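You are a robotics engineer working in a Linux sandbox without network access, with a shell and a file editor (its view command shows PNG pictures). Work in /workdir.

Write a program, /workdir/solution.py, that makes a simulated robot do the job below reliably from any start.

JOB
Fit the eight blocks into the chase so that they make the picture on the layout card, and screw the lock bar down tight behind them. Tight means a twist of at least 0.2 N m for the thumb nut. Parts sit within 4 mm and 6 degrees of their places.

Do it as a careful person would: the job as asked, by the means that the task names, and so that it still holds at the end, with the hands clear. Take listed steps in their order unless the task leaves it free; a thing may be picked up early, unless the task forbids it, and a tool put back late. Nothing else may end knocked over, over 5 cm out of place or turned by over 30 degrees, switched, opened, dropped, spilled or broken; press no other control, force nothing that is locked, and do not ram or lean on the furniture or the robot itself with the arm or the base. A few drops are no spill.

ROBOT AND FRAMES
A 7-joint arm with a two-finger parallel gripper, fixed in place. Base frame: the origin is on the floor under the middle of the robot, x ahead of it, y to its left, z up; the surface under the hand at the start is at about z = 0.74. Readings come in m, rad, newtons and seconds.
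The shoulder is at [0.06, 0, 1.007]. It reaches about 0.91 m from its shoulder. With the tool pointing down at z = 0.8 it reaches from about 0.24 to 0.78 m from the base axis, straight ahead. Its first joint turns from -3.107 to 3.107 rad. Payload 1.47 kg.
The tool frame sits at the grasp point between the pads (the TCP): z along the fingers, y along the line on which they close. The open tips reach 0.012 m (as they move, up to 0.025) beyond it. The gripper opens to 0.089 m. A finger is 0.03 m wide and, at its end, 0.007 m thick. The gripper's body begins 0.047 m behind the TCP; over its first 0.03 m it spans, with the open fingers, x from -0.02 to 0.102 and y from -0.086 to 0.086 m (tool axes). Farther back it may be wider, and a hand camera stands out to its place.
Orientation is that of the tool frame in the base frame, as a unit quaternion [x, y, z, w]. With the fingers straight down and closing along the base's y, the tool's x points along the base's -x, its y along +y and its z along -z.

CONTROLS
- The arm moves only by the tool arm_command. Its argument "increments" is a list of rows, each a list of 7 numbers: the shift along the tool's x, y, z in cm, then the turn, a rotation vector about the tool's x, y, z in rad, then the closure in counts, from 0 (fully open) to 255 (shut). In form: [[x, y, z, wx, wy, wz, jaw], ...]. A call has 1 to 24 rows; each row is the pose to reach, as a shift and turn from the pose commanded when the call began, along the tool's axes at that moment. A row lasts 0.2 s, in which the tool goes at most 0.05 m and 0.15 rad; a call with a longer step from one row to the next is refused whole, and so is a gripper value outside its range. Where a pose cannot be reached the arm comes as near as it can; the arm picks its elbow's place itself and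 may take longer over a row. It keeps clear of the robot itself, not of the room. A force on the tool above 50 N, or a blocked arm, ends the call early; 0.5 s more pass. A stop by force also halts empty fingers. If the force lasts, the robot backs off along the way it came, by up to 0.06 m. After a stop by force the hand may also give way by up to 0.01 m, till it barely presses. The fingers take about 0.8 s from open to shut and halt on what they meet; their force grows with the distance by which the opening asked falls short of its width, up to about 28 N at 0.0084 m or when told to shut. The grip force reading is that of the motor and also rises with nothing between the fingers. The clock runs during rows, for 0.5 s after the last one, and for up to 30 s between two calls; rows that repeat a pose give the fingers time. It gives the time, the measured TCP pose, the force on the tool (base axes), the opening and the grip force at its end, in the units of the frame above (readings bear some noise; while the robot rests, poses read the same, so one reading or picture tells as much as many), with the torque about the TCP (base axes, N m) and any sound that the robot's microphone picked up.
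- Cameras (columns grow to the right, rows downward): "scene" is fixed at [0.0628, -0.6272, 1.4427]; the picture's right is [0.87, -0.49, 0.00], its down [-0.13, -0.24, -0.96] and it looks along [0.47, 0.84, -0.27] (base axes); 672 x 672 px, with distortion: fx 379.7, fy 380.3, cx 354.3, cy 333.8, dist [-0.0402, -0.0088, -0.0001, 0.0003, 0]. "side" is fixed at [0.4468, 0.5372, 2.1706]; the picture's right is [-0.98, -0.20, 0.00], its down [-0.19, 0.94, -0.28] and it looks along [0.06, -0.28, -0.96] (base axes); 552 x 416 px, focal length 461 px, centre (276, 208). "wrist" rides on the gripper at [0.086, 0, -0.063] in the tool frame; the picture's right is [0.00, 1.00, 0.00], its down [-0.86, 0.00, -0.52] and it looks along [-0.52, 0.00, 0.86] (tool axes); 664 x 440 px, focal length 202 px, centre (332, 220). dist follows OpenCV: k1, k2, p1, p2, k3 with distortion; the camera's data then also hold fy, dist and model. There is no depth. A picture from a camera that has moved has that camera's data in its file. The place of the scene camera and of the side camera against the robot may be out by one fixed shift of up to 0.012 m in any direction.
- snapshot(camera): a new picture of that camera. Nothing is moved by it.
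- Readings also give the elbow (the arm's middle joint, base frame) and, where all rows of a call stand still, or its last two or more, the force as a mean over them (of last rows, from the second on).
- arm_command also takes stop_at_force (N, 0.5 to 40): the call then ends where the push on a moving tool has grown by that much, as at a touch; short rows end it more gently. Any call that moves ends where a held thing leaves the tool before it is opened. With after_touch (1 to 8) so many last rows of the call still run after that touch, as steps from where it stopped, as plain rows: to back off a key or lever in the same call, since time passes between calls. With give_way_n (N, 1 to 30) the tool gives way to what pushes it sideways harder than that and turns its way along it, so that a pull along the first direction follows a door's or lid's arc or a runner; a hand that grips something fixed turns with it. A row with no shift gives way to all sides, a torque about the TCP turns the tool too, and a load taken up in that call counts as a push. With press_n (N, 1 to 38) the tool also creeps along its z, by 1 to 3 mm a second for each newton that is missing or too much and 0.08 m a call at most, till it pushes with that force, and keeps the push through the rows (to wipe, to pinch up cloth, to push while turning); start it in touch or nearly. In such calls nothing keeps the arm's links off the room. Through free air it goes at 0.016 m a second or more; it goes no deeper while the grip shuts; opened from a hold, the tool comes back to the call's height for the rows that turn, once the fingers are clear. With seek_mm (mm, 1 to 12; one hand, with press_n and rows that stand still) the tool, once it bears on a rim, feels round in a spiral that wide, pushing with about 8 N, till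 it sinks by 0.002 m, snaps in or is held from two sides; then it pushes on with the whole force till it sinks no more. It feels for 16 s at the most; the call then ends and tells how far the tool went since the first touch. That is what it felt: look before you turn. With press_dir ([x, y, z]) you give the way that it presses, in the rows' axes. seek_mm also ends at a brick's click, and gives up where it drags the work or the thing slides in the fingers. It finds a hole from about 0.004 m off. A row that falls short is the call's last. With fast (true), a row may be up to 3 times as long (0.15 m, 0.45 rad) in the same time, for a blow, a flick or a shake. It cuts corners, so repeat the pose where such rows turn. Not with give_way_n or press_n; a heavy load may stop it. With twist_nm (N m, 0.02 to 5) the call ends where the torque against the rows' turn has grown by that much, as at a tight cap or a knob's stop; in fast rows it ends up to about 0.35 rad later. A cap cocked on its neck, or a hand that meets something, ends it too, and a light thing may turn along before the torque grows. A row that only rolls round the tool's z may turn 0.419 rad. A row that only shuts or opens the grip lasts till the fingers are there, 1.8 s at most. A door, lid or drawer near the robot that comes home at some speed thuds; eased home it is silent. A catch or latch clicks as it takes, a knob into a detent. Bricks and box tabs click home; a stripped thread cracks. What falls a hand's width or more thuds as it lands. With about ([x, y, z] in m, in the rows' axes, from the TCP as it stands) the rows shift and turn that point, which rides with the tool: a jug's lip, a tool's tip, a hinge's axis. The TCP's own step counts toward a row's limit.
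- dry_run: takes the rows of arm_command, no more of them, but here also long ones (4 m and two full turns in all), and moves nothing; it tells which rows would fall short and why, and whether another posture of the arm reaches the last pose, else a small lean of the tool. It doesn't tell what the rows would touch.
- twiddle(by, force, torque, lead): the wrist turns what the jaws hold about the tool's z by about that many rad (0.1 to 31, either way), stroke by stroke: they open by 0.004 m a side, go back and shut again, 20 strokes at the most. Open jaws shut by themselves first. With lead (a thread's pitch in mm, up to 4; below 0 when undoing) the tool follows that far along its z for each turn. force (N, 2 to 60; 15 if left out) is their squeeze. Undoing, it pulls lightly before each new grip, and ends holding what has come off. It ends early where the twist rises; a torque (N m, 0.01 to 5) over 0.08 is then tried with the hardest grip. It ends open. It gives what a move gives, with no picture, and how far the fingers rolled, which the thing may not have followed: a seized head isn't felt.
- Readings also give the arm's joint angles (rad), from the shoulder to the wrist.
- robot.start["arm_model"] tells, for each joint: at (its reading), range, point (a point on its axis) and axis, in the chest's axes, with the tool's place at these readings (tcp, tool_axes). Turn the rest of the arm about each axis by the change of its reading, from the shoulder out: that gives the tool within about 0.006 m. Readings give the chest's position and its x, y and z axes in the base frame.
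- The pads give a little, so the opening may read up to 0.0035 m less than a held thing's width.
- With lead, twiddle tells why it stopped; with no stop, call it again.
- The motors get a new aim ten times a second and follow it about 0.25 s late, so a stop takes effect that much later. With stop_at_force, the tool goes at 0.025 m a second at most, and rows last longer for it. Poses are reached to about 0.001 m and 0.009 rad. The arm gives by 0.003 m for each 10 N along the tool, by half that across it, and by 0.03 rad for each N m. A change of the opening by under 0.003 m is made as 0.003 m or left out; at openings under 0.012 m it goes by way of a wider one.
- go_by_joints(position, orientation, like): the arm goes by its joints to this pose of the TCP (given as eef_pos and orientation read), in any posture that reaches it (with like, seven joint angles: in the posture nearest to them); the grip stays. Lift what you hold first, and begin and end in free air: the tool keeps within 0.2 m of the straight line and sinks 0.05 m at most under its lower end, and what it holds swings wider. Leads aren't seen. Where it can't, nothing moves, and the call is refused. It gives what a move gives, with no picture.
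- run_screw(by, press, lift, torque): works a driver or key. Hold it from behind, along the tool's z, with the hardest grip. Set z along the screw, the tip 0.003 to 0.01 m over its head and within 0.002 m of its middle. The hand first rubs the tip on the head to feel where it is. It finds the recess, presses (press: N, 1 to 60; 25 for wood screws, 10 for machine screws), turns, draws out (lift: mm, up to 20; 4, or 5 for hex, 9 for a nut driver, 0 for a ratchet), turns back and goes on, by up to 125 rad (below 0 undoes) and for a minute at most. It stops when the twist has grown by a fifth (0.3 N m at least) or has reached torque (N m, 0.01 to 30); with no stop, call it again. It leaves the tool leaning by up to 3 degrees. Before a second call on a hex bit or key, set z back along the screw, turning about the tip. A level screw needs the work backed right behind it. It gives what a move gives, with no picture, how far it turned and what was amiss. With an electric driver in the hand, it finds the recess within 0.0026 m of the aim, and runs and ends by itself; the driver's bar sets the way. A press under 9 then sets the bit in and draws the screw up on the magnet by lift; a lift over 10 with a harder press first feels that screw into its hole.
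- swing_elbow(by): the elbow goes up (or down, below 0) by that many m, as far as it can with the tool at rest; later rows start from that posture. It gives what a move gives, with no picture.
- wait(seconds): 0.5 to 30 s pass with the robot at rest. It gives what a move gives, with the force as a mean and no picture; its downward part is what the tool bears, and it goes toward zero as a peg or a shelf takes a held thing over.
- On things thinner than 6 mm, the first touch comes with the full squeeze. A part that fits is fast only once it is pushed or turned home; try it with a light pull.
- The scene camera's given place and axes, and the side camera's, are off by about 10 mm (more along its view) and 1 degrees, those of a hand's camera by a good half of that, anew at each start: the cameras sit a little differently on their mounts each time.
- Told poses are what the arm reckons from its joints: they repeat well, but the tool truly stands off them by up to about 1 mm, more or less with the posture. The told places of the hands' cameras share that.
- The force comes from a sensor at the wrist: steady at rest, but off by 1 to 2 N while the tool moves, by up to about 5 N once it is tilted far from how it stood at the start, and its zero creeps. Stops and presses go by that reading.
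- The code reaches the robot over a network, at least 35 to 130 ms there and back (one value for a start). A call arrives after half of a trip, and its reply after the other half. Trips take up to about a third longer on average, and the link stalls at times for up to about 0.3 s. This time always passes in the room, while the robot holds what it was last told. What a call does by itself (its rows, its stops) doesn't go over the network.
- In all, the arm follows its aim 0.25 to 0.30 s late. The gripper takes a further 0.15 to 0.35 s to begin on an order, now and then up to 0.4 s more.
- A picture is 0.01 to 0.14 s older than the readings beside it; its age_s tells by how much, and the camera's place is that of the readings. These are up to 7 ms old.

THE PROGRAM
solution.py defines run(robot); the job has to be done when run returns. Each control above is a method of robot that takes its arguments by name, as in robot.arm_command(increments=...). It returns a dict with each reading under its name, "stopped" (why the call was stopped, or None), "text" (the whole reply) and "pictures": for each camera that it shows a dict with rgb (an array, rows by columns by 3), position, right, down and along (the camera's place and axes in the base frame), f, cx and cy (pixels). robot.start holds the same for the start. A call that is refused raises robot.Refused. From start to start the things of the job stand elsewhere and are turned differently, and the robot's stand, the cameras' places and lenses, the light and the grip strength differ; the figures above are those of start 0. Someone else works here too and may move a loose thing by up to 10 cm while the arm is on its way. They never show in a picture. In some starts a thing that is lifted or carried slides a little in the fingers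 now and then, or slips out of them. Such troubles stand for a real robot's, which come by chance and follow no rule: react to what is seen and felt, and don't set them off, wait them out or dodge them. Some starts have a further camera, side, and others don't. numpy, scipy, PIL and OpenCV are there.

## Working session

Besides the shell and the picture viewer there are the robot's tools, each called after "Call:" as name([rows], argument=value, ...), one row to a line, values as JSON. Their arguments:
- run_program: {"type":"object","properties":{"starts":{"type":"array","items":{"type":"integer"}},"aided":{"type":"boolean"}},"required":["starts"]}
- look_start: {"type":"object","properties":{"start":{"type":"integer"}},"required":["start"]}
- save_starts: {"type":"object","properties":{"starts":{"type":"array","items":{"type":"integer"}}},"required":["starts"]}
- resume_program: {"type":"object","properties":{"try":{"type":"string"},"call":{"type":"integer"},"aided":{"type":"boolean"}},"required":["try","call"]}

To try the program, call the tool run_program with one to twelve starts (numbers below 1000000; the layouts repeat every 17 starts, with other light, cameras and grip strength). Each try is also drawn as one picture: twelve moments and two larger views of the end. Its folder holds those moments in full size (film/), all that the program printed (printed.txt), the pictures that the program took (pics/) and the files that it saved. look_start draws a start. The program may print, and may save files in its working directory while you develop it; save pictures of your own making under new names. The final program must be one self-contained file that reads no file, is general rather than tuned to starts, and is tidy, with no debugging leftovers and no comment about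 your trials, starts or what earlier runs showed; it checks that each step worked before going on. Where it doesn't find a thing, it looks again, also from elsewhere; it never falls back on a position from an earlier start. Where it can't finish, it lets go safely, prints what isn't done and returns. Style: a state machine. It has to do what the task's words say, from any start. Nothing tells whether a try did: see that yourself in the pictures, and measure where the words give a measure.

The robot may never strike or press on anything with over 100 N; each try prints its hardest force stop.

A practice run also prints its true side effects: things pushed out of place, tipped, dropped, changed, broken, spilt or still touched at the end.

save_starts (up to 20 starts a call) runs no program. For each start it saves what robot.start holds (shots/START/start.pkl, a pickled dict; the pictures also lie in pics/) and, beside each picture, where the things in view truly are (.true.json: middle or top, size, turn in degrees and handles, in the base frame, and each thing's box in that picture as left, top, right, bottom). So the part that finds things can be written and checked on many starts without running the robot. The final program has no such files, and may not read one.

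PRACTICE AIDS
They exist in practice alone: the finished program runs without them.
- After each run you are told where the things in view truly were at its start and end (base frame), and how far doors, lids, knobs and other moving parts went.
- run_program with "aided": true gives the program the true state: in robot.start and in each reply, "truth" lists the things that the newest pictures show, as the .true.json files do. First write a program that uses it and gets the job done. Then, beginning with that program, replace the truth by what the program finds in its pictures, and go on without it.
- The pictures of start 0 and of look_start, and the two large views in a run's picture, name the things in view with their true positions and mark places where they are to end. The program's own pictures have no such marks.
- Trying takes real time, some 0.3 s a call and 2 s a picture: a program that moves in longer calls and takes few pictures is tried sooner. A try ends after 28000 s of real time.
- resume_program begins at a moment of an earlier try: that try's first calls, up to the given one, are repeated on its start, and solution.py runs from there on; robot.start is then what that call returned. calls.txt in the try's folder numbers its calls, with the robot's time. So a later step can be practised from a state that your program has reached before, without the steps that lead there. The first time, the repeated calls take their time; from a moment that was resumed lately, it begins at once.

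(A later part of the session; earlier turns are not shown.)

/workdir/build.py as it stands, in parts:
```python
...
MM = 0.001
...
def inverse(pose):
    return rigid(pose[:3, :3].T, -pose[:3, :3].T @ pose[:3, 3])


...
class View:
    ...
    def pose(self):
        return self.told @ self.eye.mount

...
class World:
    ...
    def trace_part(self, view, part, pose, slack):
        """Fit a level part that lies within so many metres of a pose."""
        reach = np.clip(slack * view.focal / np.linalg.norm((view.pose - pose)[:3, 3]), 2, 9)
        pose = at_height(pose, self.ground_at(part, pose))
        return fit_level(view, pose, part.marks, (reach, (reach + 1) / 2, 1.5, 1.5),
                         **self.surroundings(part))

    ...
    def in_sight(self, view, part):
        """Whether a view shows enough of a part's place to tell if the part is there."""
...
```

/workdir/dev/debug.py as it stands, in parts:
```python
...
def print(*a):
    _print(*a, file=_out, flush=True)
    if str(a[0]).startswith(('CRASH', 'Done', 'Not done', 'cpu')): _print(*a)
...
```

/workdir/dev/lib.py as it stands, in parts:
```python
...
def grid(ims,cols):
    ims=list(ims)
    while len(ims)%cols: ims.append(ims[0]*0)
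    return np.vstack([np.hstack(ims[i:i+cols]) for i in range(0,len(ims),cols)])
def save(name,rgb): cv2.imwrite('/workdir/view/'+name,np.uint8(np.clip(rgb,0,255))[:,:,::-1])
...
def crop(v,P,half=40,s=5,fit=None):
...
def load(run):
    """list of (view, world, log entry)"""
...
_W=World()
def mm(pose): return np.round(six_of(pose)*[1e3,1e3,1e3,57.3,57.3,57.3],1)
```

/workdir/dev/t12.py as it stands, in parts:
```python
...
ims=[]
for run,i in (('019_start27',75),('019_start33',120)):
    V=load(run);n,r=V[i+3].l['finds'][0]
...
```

```bash
cd /workdir && cat > dev/brief.sh <<'EOF'
# brief.sh RUN : troubles, finds and rescue grasps
grep -v "^    #\|approach\|hold True\|\] bring\|\] recover\|inspect\|offset\|seat_b\|set_aside\|\] hunt\|\] review\|locate\|calibrate\|mount\|start_nut\|screw_nut\|CHASE\|^cpu" runs/$1/dbg.txt | grep -v "aside0" | awk '/DROP/{print; getline; next} {print}' | sed 's/ block//g; s/ thumb nut//; s/ q \[.*//; s/  */ /g; s/back0 aside1 //; s/ chase \[/ @[/; s/\.[0-9]\([] ]\)/\1/g; s/\. / /g' | cut -c1-${2:-130}
EOF
for s in 22 20; do echo == $s; sh dev/brief.sh 020_start$s | head -75; done; grep "above 50\|50 N\|force on" runs/020_start20/dbg.txt | cut -c1-200
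```

```text
== 22
 DROP
 tumble lock bar share 0.98 tilt 126 [ 688 -317 751] true [ 688 -317 751.] 126 @[442 112 14]
Trouble: the fingers cannot get at the lock bar
 tumble lock bar share 0.99 tilt 126 [ 688 -317 751] true [ 688 -317 751.] 126 @[442 112 14]
Trouble: the fingers cannot get at the lock bar
 tumble lock bar share 1.03 tilt 126 [ 688 -317 751] true [ 688 -317 751.] 126 @[442 112 15]
Trouble: the fingers cannot get at the lock bar
 tumble lock bar share 0.98 tilt 126 [ 688 -317 751] true [ 688 -317 751.] 126 @[442 112 14]
Trouble: the fingers cannot get at the lock bar
 tumble lock bar share 1.02 tilt 126 [ 688 -317 751] true [ 688 -317 751.] 126 @[442 112 14]
Trouble: the fingers cannot get at the lock bar
 tumble lock bar share 0.99 tilt 126 [ 688 -317 751] true [ 688 -317 751.] 126 @[442 112 14]
Trouble: the fingers cannot get at the lock bar
 tumble lock bar share 1.02 tilt 126 [ 688 -317 751] true [ 688 -317 751.] 126 @[442 112 15 ]
Trouble: the fingers cannot get at the lock bar
 tumble lock bar share 0.98 tilt 126 [ 688 -317 751] true [ 688 -317 751.] 126 @[442 112 14]
Trouble: the fingers cannot get at the lock bar
 tumble lock bar share 1.02 tilt 126 [ 688 -317 751] true [ 688 -317 751.] 126 @[442 112 15]
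Trouble: the fingers cannot get at the lock bar
 tumble lock bar share 0.98 tilt 126 [ 688 -316 751] true [ 688 -317 751.] 126 @[442 112 15 ]
Trouble: the fingers cannot get at the lock bar
 tumble lock bar share 1.02 tilt 126 [ 688 -317 751] true [ 688 -317 751.] 126 @[442 112 14]
Trouble: the fingers cannot get at the lock bar
[360s #285 v57] finish lock bar 
Not done: the lock bar is not in its place; the left is not in its place; the right thumb nut is not in its place; the short is no
== 20
 DROP
 tumble lock bar share 1.09 tilt 2 [629 202 757] true [630 202 757.] 0 @[359 171 -9]
 DROP
 tumble lock bar share 1.10 tilt 1 [569 270 757] true [570 271 757.] 0 @[270 180 -9]
 DROP
 tumble lock bar share 0.84 tilt 105 [523 327 755] true [523 327 755.] 106 @[174 187 4]
[251s #186 v34] grasp lock bar w30 tumbled1 [ -0 -21 30 ] y[ 1 -0 0.] lean -105 tilt 0
 tumble lock bar share 0.83 tilt 91 [552 307 757] true [553 307 757.] 90 @[214 182 2]
[313s #225 v40] grasp lock bar w30 tumbled1 [ -0 -21 39] y[ 1 -0 0.] lean -75 tilt 16
 DROP
 tumble left share 0.75 tilt 69 [206 661 751] true [170 664 751.] 0 [207 661 751.] 70 @[-272 214 -2]
[442s #305 v54] grasp right w26 tumbled0 [ 0 0 33.] y[ 0 -1 0 ] lean -0 tilt 0
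[473s #331 v58] grasp left w25 tumbled1 [15 -5 29] y[-0 -0 0 ] lean 45 tilt 24
Trouble: the left slipped out of the fingers
 tumble left share 0.91 tilt 176 [204 729 752] true @[-316 250 13]
[515s #361 v63] grasp left w15 tumbled1 [ -0 -1 -19] y[ 0 -0 0 ] lean -150 tilt 31
 hold False change [0 0 0 0 0 0.]
 tumble left share 0.82 tilt 180 [149 620 753 ] true @[-280 135 14]
[595s #416 v69] grasp left w15 tumbled1 [ -7 0 -19] y[-0 -1 0.] lean -135 tilt 45
Trouble: the left slipped out of the fingers
 tumble left share 0.82 tilt 180 [146 614 752] true [255 588 751.] 0 [147 614 751.] 180 @[-277 128 14]
[640s #450 v74] grasp left w15 tumbled1 [ 3 -6 -19] y[0 0 0 ] lean -135 tilt 45
 tumble left share 0.64 tilt 92 [152 611 753] true [255 588 751.] 0 [152 612 753.] 90 @[-261 134 3]
[711s #495 v80] grasp left w25 tumbled1 [-19 0 25] y[ 0 -1 0.] lean -60 tilt 32
 tumble lock bar share 1.04 tilt 1 [359 433 767] true [359 433 767.] 0 @[ 0 153 0]
 DROP
 tumble left share 0.68 tilt 92 [316 563 752] true [264 598 751.] 0 [316 563 753.] 90 @[-128 220 3 ]
[848s #576 v95] grasp left w25 tumbled1 [ 17 -14 27] y[-0 -0 0 ] lean 45 tilt 48
 DROP
 tumble left share 0.59 tilt 70 [212 518 752 ] true [264 598 751.] 0 [212 518 751.] 71 @[-172 100 -2]
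[952s #649 v105] grasp left w25 tumbled1 [ -7 -13 26] y[ 0 -0 0 ] lean -60 tilt 10
 tumble lock bar share 1.03 tilt 1 [359 433 767] true [359 433 767.] 0 @[ 0 153 0]
 DROP
 tumble right share 0.62 tilt 73 [268 625 751] true [269 625 751.] 70 @[-191 214 -2]
[1356s #924 v125] grasp right w25 tumbled1 [ 2 -15 17] y[1 0 0 ] lean -75 tilt 3
 tumble right share 0.62 tilt 91 [245 595 752] true [245 595 753.] 90 [330 468 773.] 0 @[-182 185 2]
[1421s #967 v131] grasp right w25 tumbled1 [ 15 -12 25] y[0 0 0 ] lean -60 tilt 31
Trouble: the lock bar slipped out of the fingers
 tumble lock bar share 0.88 tilt 1 [358 435 767] true [359 433 767.] 0 @[ -1 155 0]
 tumble left share 0.36 tilt 161 [328 468 786] true [330 468 773.] 0 @[-48 150 46]
[1566s #1069 v148] grasp left w25 tumbled1 [ 2 13 4] y[-1 0 0 ] lean -135 tilt 26
Trouble: the left slipped out of the fingers
 tumble left share 0.44 tilt 1 [330 467 774] true [330 468 773.] 0 @[-44 152 13]
Trouble: the lock bar slipped out of the fingers
 tumble lock bar share 0.88 tilt 1 [360 434 768] true [359 433 767.] 0 @[ 1 155 1.]
[1692s #1160 v162] grasp lock bar w12 tumbled0 [ 2 0 44.] y[-0 -1 0.] lean -0 tilt 0
Trouble: the lock bar slipped out of the fingers
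 tumble lock bar share 0.89 tilt 0 [360 432 767] true [359 433 767.] 0 @[ 1 154 0]
[1741s #1197 v169] grasp lock bar w12 tumbled0 [ 4 0 44.] y[-0 -1 0.] lean -0 tilt 0
Trouble: the lock bar slipped out of the fingers
 tumble lock bar share 0.86 tilt 1 [360 434 767] true [359 433 767.] 0 @[ 1 155 0]
[1783s #1231 v176] grasp lock bar w12 tumbled0 [-2 0 44.] y[0 1 0.] lean -0 tilt 0
Trouble: the lock bar slipped out of the fingers
 tumble lock bar share 0.87 tilt 1 [359 432 767] true [359 433 767.] 0 @[ 0 153 0]
[1830s #1270 v183] grasp lock bar w12 tumbled0 [ 0 0 44.] y[-0 -1 0.] lean -0 tilt 1
Trouble: the lock bar slipped out of the fingers
 tumble lock bar share 0.86 tilt 1 [360 434 767] true [359 433 767.] 0 @[ 0 155 0]
[1870s #1300 v190] grasp lock bar w12 tumbled0 [-4 0 44.] y[0 1 0.] lean -0 tilt 0
Trouble: the lock bar slipped out of the fingers
[1880s #1309 v192] finish lock bar 
Not done: the lock bar is not in its place; the left is not in its place; the right thumb nut is not in its place; the short is no
    #1277 arm_ [ 1.   0.7  5.8  0.9 -0.3 -0.8] F[ 1.6 -0.2  0.4] gap 12.0 stopped in row 5: the force on the tool passed its limit at 50 N (the readings are from after the stop); the commanded pose is
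```

```bash
cd /workdir; for s in 24 33; do echo == $s; sh dev/brief.sh 020_start$s 110 | sed 's/ share//; s/ y\[[^]]*\]//; s/ #[0-9]* / /; s/ out of the fingers//' | awk '{k=$0; if (c[k]++<3 || /DROP/) print}' | head -70; done
```

```text
== 24
 DROP
 tumble lock bar 1.12 tilt 1 [ 444 -469 758] true [ 444 -469 757.] 0 @[284 101 -9]
 DROP
 tumble lock bar 1.04 tilt 14 [ 491 -287 772 ] true [ 491 -287 771.] 14 @[ 96 129 5]
[220s v27] grasp lock bar w12 tumbled1 [-9 0 42] lean -15 tilt 11
 DROP
 tumble lock bar 1.11 tilt 1 [620 -88 758] true [621 -88 757.] 0 @[-115 230 -9]
 DROP
 tumble left 0.83 tilt 177 [592 314 753] true @[-506 151 14]
[419s v48] grasp left w15 tumbled1 [ 3 -6 -19] lean -135 tilt 42
 tumble left 0.60 tilt 93 [581 315 753] true [581 316 753.] 90 @[-495 143 3]
[480s v54] grasp left w25 tumbled1 [21 7 27] lean 45 tilt 49
Trouble: the left slipped
 tumble left -0.86 tilt 78 [555 321 752] true @[-519 115 -0]
[527s v58] survey left 
 tumble left 0.59 tilt 94 [341 308 753] true [341 309 753.] 90 @[-458 -94 3]
[608s v67] grasp left w25 tumbled1 [-15 12 25] lean -60 tilt 34
Trouble: the left slipped
 tumble left 0.63 tilt 71 [356 230 752] true [357 230 751.] 70 @[-402 -79 -2 ]
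[658s v72] grasp left w25 tumbled1 [-2 15 26] lean -60 tilt 13
 DROP
 tumble left 0.64 tilt 90 [543 -61 754] true [ 575 -173 751.] 0 [543 -62 753.] 90 @[-138 150 3]
[765s v82] grasp left w23 tumbled1 [-12 -20 11] lean 45 tilt 6
 hold False change [0 0 0 0 0 0.]
 tumble left 0.60 tilt 93 [584 -42 753] true [ 575 -173 751.] 0 [584 -42 753.] 90 @[-158 177 3]
[833s v88] grasp left w25 tumbled1 [ 3 19 25] lean -60 tilt 32
 DROP
 tumble left 0.63 tilt 73 [619 15 752] true [619 15 751.] 71 @[-223 211 -2 ]
[934s v98] grasp left w25 tumbled1 [-8 14 30] lean -60 tilt 13
 DROP
 tumble right 0.80 tilt 0 [ 562 -189 753] true [ 562 -190 751.] 0 [ 537 -144 773.] 0 @[ -2 183 -8]
Trouble: the fingers cannot get at the right
 tumble right 0.80 tilt 1 [ 562 -189 753] true [ 562 -190 751.] 0 [ 537 -144 773.] 0 @[ -2 183 -8]
Trouble: the fingers cannot get at the right
 tumble right 0.79 tilt 3 [ 561 -189 753] true [ 562 -190 751.] 0 [ 537 -144 773.] 0 @[ -2 182 -8]
Trouble: the fingers cannot get at the right
 tumble right 0.78 tilt 3 [ 562 -190 753] true [ 562 -190 751.] 0 [ 537 -144 773.] 0 @[ -2 183 -8]
 tumble right 0.79 tilt 1 [ 561 -189 753] true [ 562 -190 751.] 0 [ 537 -144 773.] 0 @[ -2 182 -8]
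 tumble right 0.79 tilt 4 [ 561 -189 753] true [ 562 -190 751.] 0 [ 537 -144 773.] 0 @[ -2 182 -8]
 tumble right 0.79 tilt 4 [ 561 -189 753] true [ 562 -190 751.] 0 [ 537 -144 773.] 0 @[ -2 181 -8]
[1577s v149] grasp right w25 tumbled1 [-0 3 37 ] lean -0 tilt 4
 DROP
 tumble right 0.66 tilt 69 [ 592 -126 752] true [ 592 -126 751.] 70 [ 537 -144 773.] 0 @[-67 216 -2]
[1676s v160] grasp right w25 tumbled1 [ 10 -17 25] lean 45 tilt 27
Trouble: the right slipped
 tumble right 0.62 tilt 73 [ 608 -135 752] true [ 608 -135 751.] 71 [ 537 -144 773.] 0 @[-66 232 -2]
[1730s v165] grasp right w25 tumbled1 [ -3 -19 25] lean -60 tilt 14
 DROP
 tumble right 0.84 tilt 177 [ 617 -157 753 ] true [ 617 -157 751.] 180 [ 537 -144 773.] 0 @[-40 233 13]
[1830s v175] finish right 
Not done: the right is not in its place; the short is not in its place; the small square is not in its place; 
== 33
 DROP
 tumble lock bar 1.12 tilt 3 [525 155 758 ] true [526 155 757.] 0 @[242 12 -8]
 DROP
 tumble lock bar 0.79 tilt 104 [481 290 756] true [481 291 755.] 104 @[132 98 15]
[185s v25] grasp lock bar w12 tumbled1 [35 14 6.] lean -117 tilt 14
 tumble lock bar 0.71 tilt 90 [626 166 757] true [627 167 757.] 90 @[322 76 12]
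[249s v31] grasp lock bar w30 tumbled1 [ 0 17 35] lean 75 tilt 15
 hold False change [0 0 0 0 0 0.]
 DROP
 tumble lock bar 0.70 tilt 91 [415 335 773] true [416 335 773.] 90 @[29 74 18]
[347s v40] grasp lock bar w30 tumbled1 [ -0 -21 39] lean 75 tilt 17
 hold False change [0 0 0 0 0 0.]
[427s v47] grasp left w26 tumbled0 [-0 -5 32] lean -11 tilt 11
 DROP
 tumble left 0.65 tilt 70 [101 527 752] true [100 527 751.] 70 @[-323 54 -2 ]
[522s v59] grasp left w23 tumbled1 [-12 -24 11] lean -80 tilt 20
Trouble: the fingers met something on the way down to the left
 tumble left 0.63 tilt 73 [101 526 751] true [100 527 751.] 70 @[-322 54 -1]
[570s v64] grasp left w23 tumbled1 [-27 14 11] lean -105 tilt 49
 hold False change [0 0 0 0 0 0.]
 tumble left 0.59 tilt 94 [ 62 559 753] true [ 62 560 753.] 90 @[-365 46 3]
[629s v70] grasp left w25 tumbled1 [-18 6 25] lean -60 tilt 34
 DROP
 tumble left -0.34 tilt 79 [116 482 772 ] true [125 383 751.] 70 @[-275 18 19]
[728s v79] survey left 
 tumble left 0.62 tilt 71 [125 382 751] true [125 383 751.] 70 @[-211 -45 -2 ]
[781s v87] grasp left w25 tumbled1 [ 2 14 28] lean -60 tilt 12
 DROP
 tumble left 0.62 tilt 73 [186 472 751] true [186 473 751.] 71 @[-223 43 -2 ]
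[863s v96] grasp left w25 tumbled1 [15 -5 30] lean -60 tilt 13
 DROP
 tumble right 0.82 tilt 179 [147 434 753 ] true [148 435 751.] 180 @[-232 0 14]
[1220s v111] grasp right w15 tumbled1 [ -7 2 -19] lean -135 tilt 45
 tumble right 0.62 tilt 73 [190 450 751] true [190 451 751.] 70 @[-209 27 -2]
[1283s v117] grasp right w25 tumbled1 [ 2 -15 26] lean -60 tilt 13
 DROP
 tumble right 0.44 tilt 6 [266 457 775] true [390 438 773.] 0 [266 458 775.] 0 @[-152 91 14]
[1396s v128] grasp right w25 tumbled1 [ 0 -3 34 ] lean 0 tilt 6
 DROP
 tumble right 0.94 tilt 176 [317 495 752] true @[-136 154 13]
[1516s v139] grasp right w15 tumbled1 [ -3 -6 -19] lean -135 tilt 42
 tumble right 0.83 tilt 180 [226 531 753 ] true [226 532 751.] 180 @[-231 124 14]
[1581s v145] grasp right w15 tumbled1 [ 0 1 -19] lean -150 tilt 29
Trouble: the right slipped
 tumble right 0.62 tilt 76 [223 533 751] true [223 533 751.] 70 @[-223 128 -1]
[1659s v151] grasp right w25 tumbled1 [-2 16 30] lean -60 tilt 16
Trouble: the right slipped
 tumble right 0.69 tilt 69 [247 500 751] true [247 501 751.] 70 @[-193 102 -2]
[1712s v156] grasp right w25 tumbled1 [13 10 24] lean -75 tilt 8
Trouble: the right slipped
 tumble right 0.85 tilt 174 [275 547 753] true @[-201 166 14]
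[1766s v161] grasp right w15 tumbled1 [ 6 -11 -15] lean 150 tilt 31
 tumble right 0.82 tilt 179 [203 551 753] true [204 551 751.] 180 @[-260 126 14]
[1827s v167] grasp right w15 tumbled1 [ -1 7 -19] lean -135 tilt 44
 tumble right 0.62 tilt 95 [208 553 753] true [208 554 753.] 90 @[-247 131 4]
[1894s v173] grasp right w23 tumbled1 [19 7 11] lean -114 tilt 7
 tumble right 0.62 tilt 89 [200 545 753 ] true [200 546 753.] 90 @[-253 129 2]
[1956s v179] grasp right w25 tumbled1 [20 0 25] lean 45 tilt 44
[2256s v187] finish right 
Not done: the short is not in its place; the small square is not in its place; the corner is not in its place;
```

```bash
cd /workdir; for s in 20 24 33; do awk '/\] grasp.*nut.*tumbled1/{buf="";on=1} on{buf=buf"\n"$0} /slipped/{if(on&&buf!~/DROP/)print buf; on=0} /\] (review|hunt|approach)/{on=0}' runs/020_start$s/dbg.txt | sed 's/  */ /g; s/thumb nut//; s/; the comm.*//; s/ q \[.*//; s/back0 aside1 tumbled1//; s/arm_ \[[^]]*\]//' | grep -v "^Trouble\|^$"| cut -c1-110; done; grep -i "slip\|slid" runs/020_start33/printed.txt | head; ls runs/020_start33; sed -n 1105,1112p runs/020_start33/calls.txt | cut -c1-200
```

```text
[473s #331 v58] grasp left  w25  [15. -5.5 29.7] y[-0.3 -0.9 0. ] lean 45 tilt 24
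 #333  F[-0.1 -0.3 0.1] gap 38.9 
[595s #416 v69] grasp left  w15  [ -7.5 0. -19.2] y[-0. -1. 0.] lean -135 tilt 45
 #418  F[ 0.1 -0.2 -0.1] gap 29.7 
 #421  F[ 0.4 -0.4 -0.2] gap 0.0 stopped in row 5: the held thing left the tool
[1566s #1069 v148] grasp left  w25  [ 2.4 13.6 4.2] y[-1. 0.2 0. ] lean -135 tilt 26
 #1071  F[ 1.8 -0.6 1.1] gap 38.4 
 #1074  F[ 2. -0.3 1.1] gap 0.0 stopped in row 5: the held thing left the tool
[480s #415 v54] grasp left  w25  [21. 7.6 27.6] y[ 0.3 -0.9 -0. ] lean 45 tilt 49
 #417  F[-0.7 -1.2 -1.6] gap 38.6 
[489s #420 v54] set_aside left  
 #422  F[-0.6 -0.8 -1.6] gap 0.0 stopped in row 13: the held thing left the tool
[608s #519 v67] grasp left  w25  [-15.1 12.7 25.2] y[-0.6 -0.8 0. ] lean -60 tilt 34
 #521  F[-0.2 -0.7 -1.4] gap 39.4 
 #524  F[-0.3 -0.4 -1.6] gap 0.0 stopped in row 6: the held thing left the tool
[1676s #1398 v160] grasp right  w25  [ 10.1 -17.5 25.5] y[-0.9 -0.5 0. ] lean 45 tilt 27
 #1400  F[-0.3 -0.7 -0.4] gap 39.4 
[1684s #1403 v160] set_aside right  
 #1404  F[ 0.1 -0.2 -1.1] gap 0.0 stopped in row 11: the held thing left the tool
[1581s #1140 v145] grasp right  w15  [ 0.9 1.5 -19.2] y[-0.9 0.5 0. ] lean -150 tilt 29
 #1142  F[-0.3 -0.1 0.1] gap 29.7 
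[1589s #1145 v145] set_aside right  
 hold False change [0. 0. 0. 0. 0. 0.]
 #1155  F[-0.2 -0.3 0.8] gap 0.0 stopped in row 16: the held thing left the tool
[1659s #1198 v151] grasp right  w25  [-2.9 16.5 30.4] y[-1. -0.2 0. ] lean -60 tilt 16
 #1200  F[-0.6 -0.7 -0.1] gap 38.3 
[1667s #1203 v151] set_aside right  
 #1204  F[-0.5 -0.9 -0.1] gap 0.0 stopped in row 19: the held thing left the tool
[1712s #1232 v156] grasp right  w25  [13. 10.9 24.5] y[-0.6 0.8 0. ] lean -75 tilt 8
 #1234  F[ 0.1 -0.8 0.2] gap 39.3 
 #1237  F[-0.1 -1.1 0.1] gap 0.0 stopped in row 6: the held thing left the tool
calls.txt
dbg.txt
film
film.png
log.pkl
pics
printed.txt
solution.py
1105 1535.6 s arm_command
1106 1536.8 s arm_command
1107 1538.6 s arm_command
1108 1539.9 s arm_command
1109 1541.8 s swing_elbow
1110 1543.9 s arm_command
1111 1545.5 s arm_command
1112 1545.6 s snapshot
```

```bash
cd /workdir/dev; cat > t16.py <<'EOF'
from lib import *
ims=[]
for run in ('020_start20','020_start24','019_start33'):
    out=[]
    for i,v in enumerate(load(run)):
        w=v.w
        if run[:3]=='020':
            P=_W.parts[8:]+_W.parts[:8];w.parts=[replace(p,pose=a,fitted=b) for p,(a,b) in zip(P,v.l['poses'])]
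        w.bar=b=[p for p in w.parts if p.kind=='bar'][0]
        if v.tag=='review' and b.fitted:
            f=w.trace_part(v,b,b.pose,1.5*MM);out.append('%d:%d %.2f %s'%(i,w.in_sight(v,b),f.agreement,mm(inverse(w.chase@b.home)@f.pose)[:2].tolist()))
            if f.agreement<.72 and len(ims)<2: ims.append(crop(v,b.pose[:3,3],110,3,f))
    print(run,*out[:14])
if ims: save('a.png',grid(ims,2))
EOF
python3 t16.py
```

```text
Traceback (most recent call last):
  File "/workdir/dev/t16.py", line 8, in <module>
    P=_W.parts[8:]+_W.parts[:8];w.parts=[replace(p,pose=a,fitted=b) for p,(a,b) in zip(P,v.l['poses'])]
      ^^
NameError: name '_W' is not defined
```

View /workdir/view/a.png

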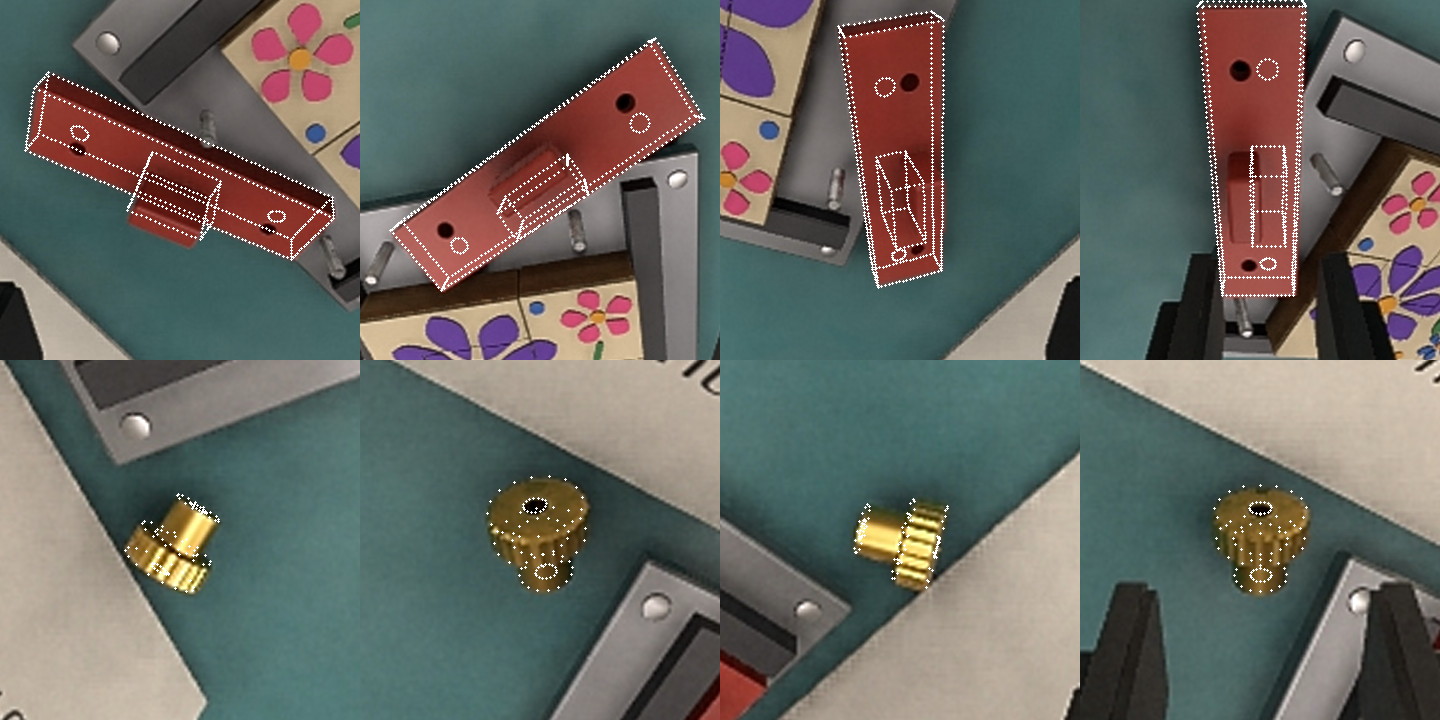

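```bash
cd /workdir/dev; sed -i 's/^ims=\[\]/ims=[];_W=World()/' t16.py; python3 t16.py
```

```text
020_start20 81:1 0.32 [0.8, 2.5] 82:1 0.57 [0.2, 2.5] 96:1 0.53 [0.8, 2.5] 106:1 0.44 [0.4, 2.7] 107:1 0.68 [0.7, 3.9] 132:1 0.63 [0.6, 2.2] 133:1 0.67 [0.7, 3.0] 141:1 0.65 [0.4, 1.4] 142:1 0.65 [0.8, 2.7] 152:1 0.71 [0.8, 1.6] 153:1 0.69 [0.5, 2.8]
020_start24 60:1 0.87 [-0.9, 1.2] 73:1 0.94 [-2.5, 1.4] 89:1 0.93 [-2.3, 1.3] 99:1 0.78 [-1.6, 1.4] 112:1 0.85 [-2.7, 1.2] 113:1 0.76 [-0.7, 2.6] 118:1 0.83 [-2.6, 1.5] 119:1 0.77 [-0.8, 2.5] 124:1 0.87 [-2.5, 1.2] 125:1 0.78 [-0.5, 2.6] 130:1 0.88 [-0.8, 1.1] 131:1 0.50 [-1.0, 2.4] 136:1 0.86 [-2.6, 1.5] 137:1 0.75 [-0.8, 2.7]
019_start33
```

View /workdir/view/a.png

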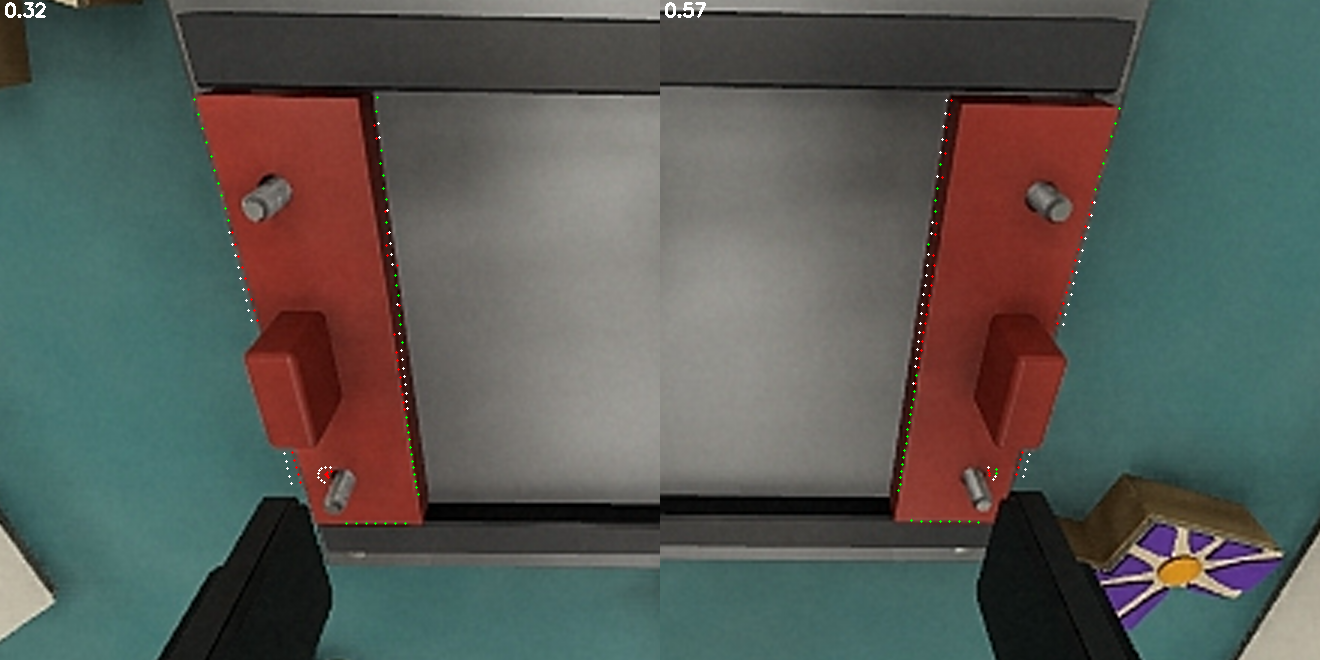

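```bash
cd /workdir; grep -A1 "inspect lock" runs/0*/dbg.txt | grep offset | sed 's/dbg.txt-//; s/  */ /g'; grep mount runs/020*/dbg.txt | cut -c1-160
```

```text
runs/015_start17/ offset [-0.4 0.5 -0. 0. 0. 0.1]
runs/015_start22/ offset [-0.2 0.3 -0.1 0. 0. 0.1]
runs/015_start23/ offset [-0.3 -0.4 0. 0. 0. -0.1]
runs/016_start21/ offset [ 0.4 0.8 -0. 0. 0. 0. ]
runs/016_start25/ offset [-0.1 0.4 -0. 0. 0. -0.1]
runs/016_start30/ offset [-0.3 0.8 -0.3 0. 0. 0. ]
runs/019_start33/ offset [ 0.5 0. -0. 0. 0. -0.1]
runs/020_start20/ offset [ 0.3 0.5 -0.4 0. 0. -0.1]
runs/020_start24/ offset [-1.4 0.6 -0.3 0. 0. 0.1]
runs/020_start33/ offset [-0. -0. -0.3 0. 0. 0.1]
runs/020_start20/dbg.txt:    mount [  2.5  -6.1 -12.    0.    0.6  -0.5] table 0.7403 card [ 83.7 293.8 -10.   -0.   -0.    2.8] missing []
runs/020_start22/dbg.txt:    mount [-2.3  0.2 10.6  0.1  0.2  0.1] table 0.7404 card [-28.5 299.  -10.    0.   -0.    4.8] missing []
runs/020_start24/dbg.txt:    mount [ 3.6 -1.8 -7.2  0.1  0.2  1. ] table 0.7408 card [ 41.3 319.1 -10.   -0.    0.  -17.7] missing []
runs/020_start33/dbg.txt:    mount [-0.6  1.9  0.  -0.1 -0.2  0.2] table 0.7401 card [  4.2 185.2 -10.   -0.   -0.   -0.4] missing []
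```

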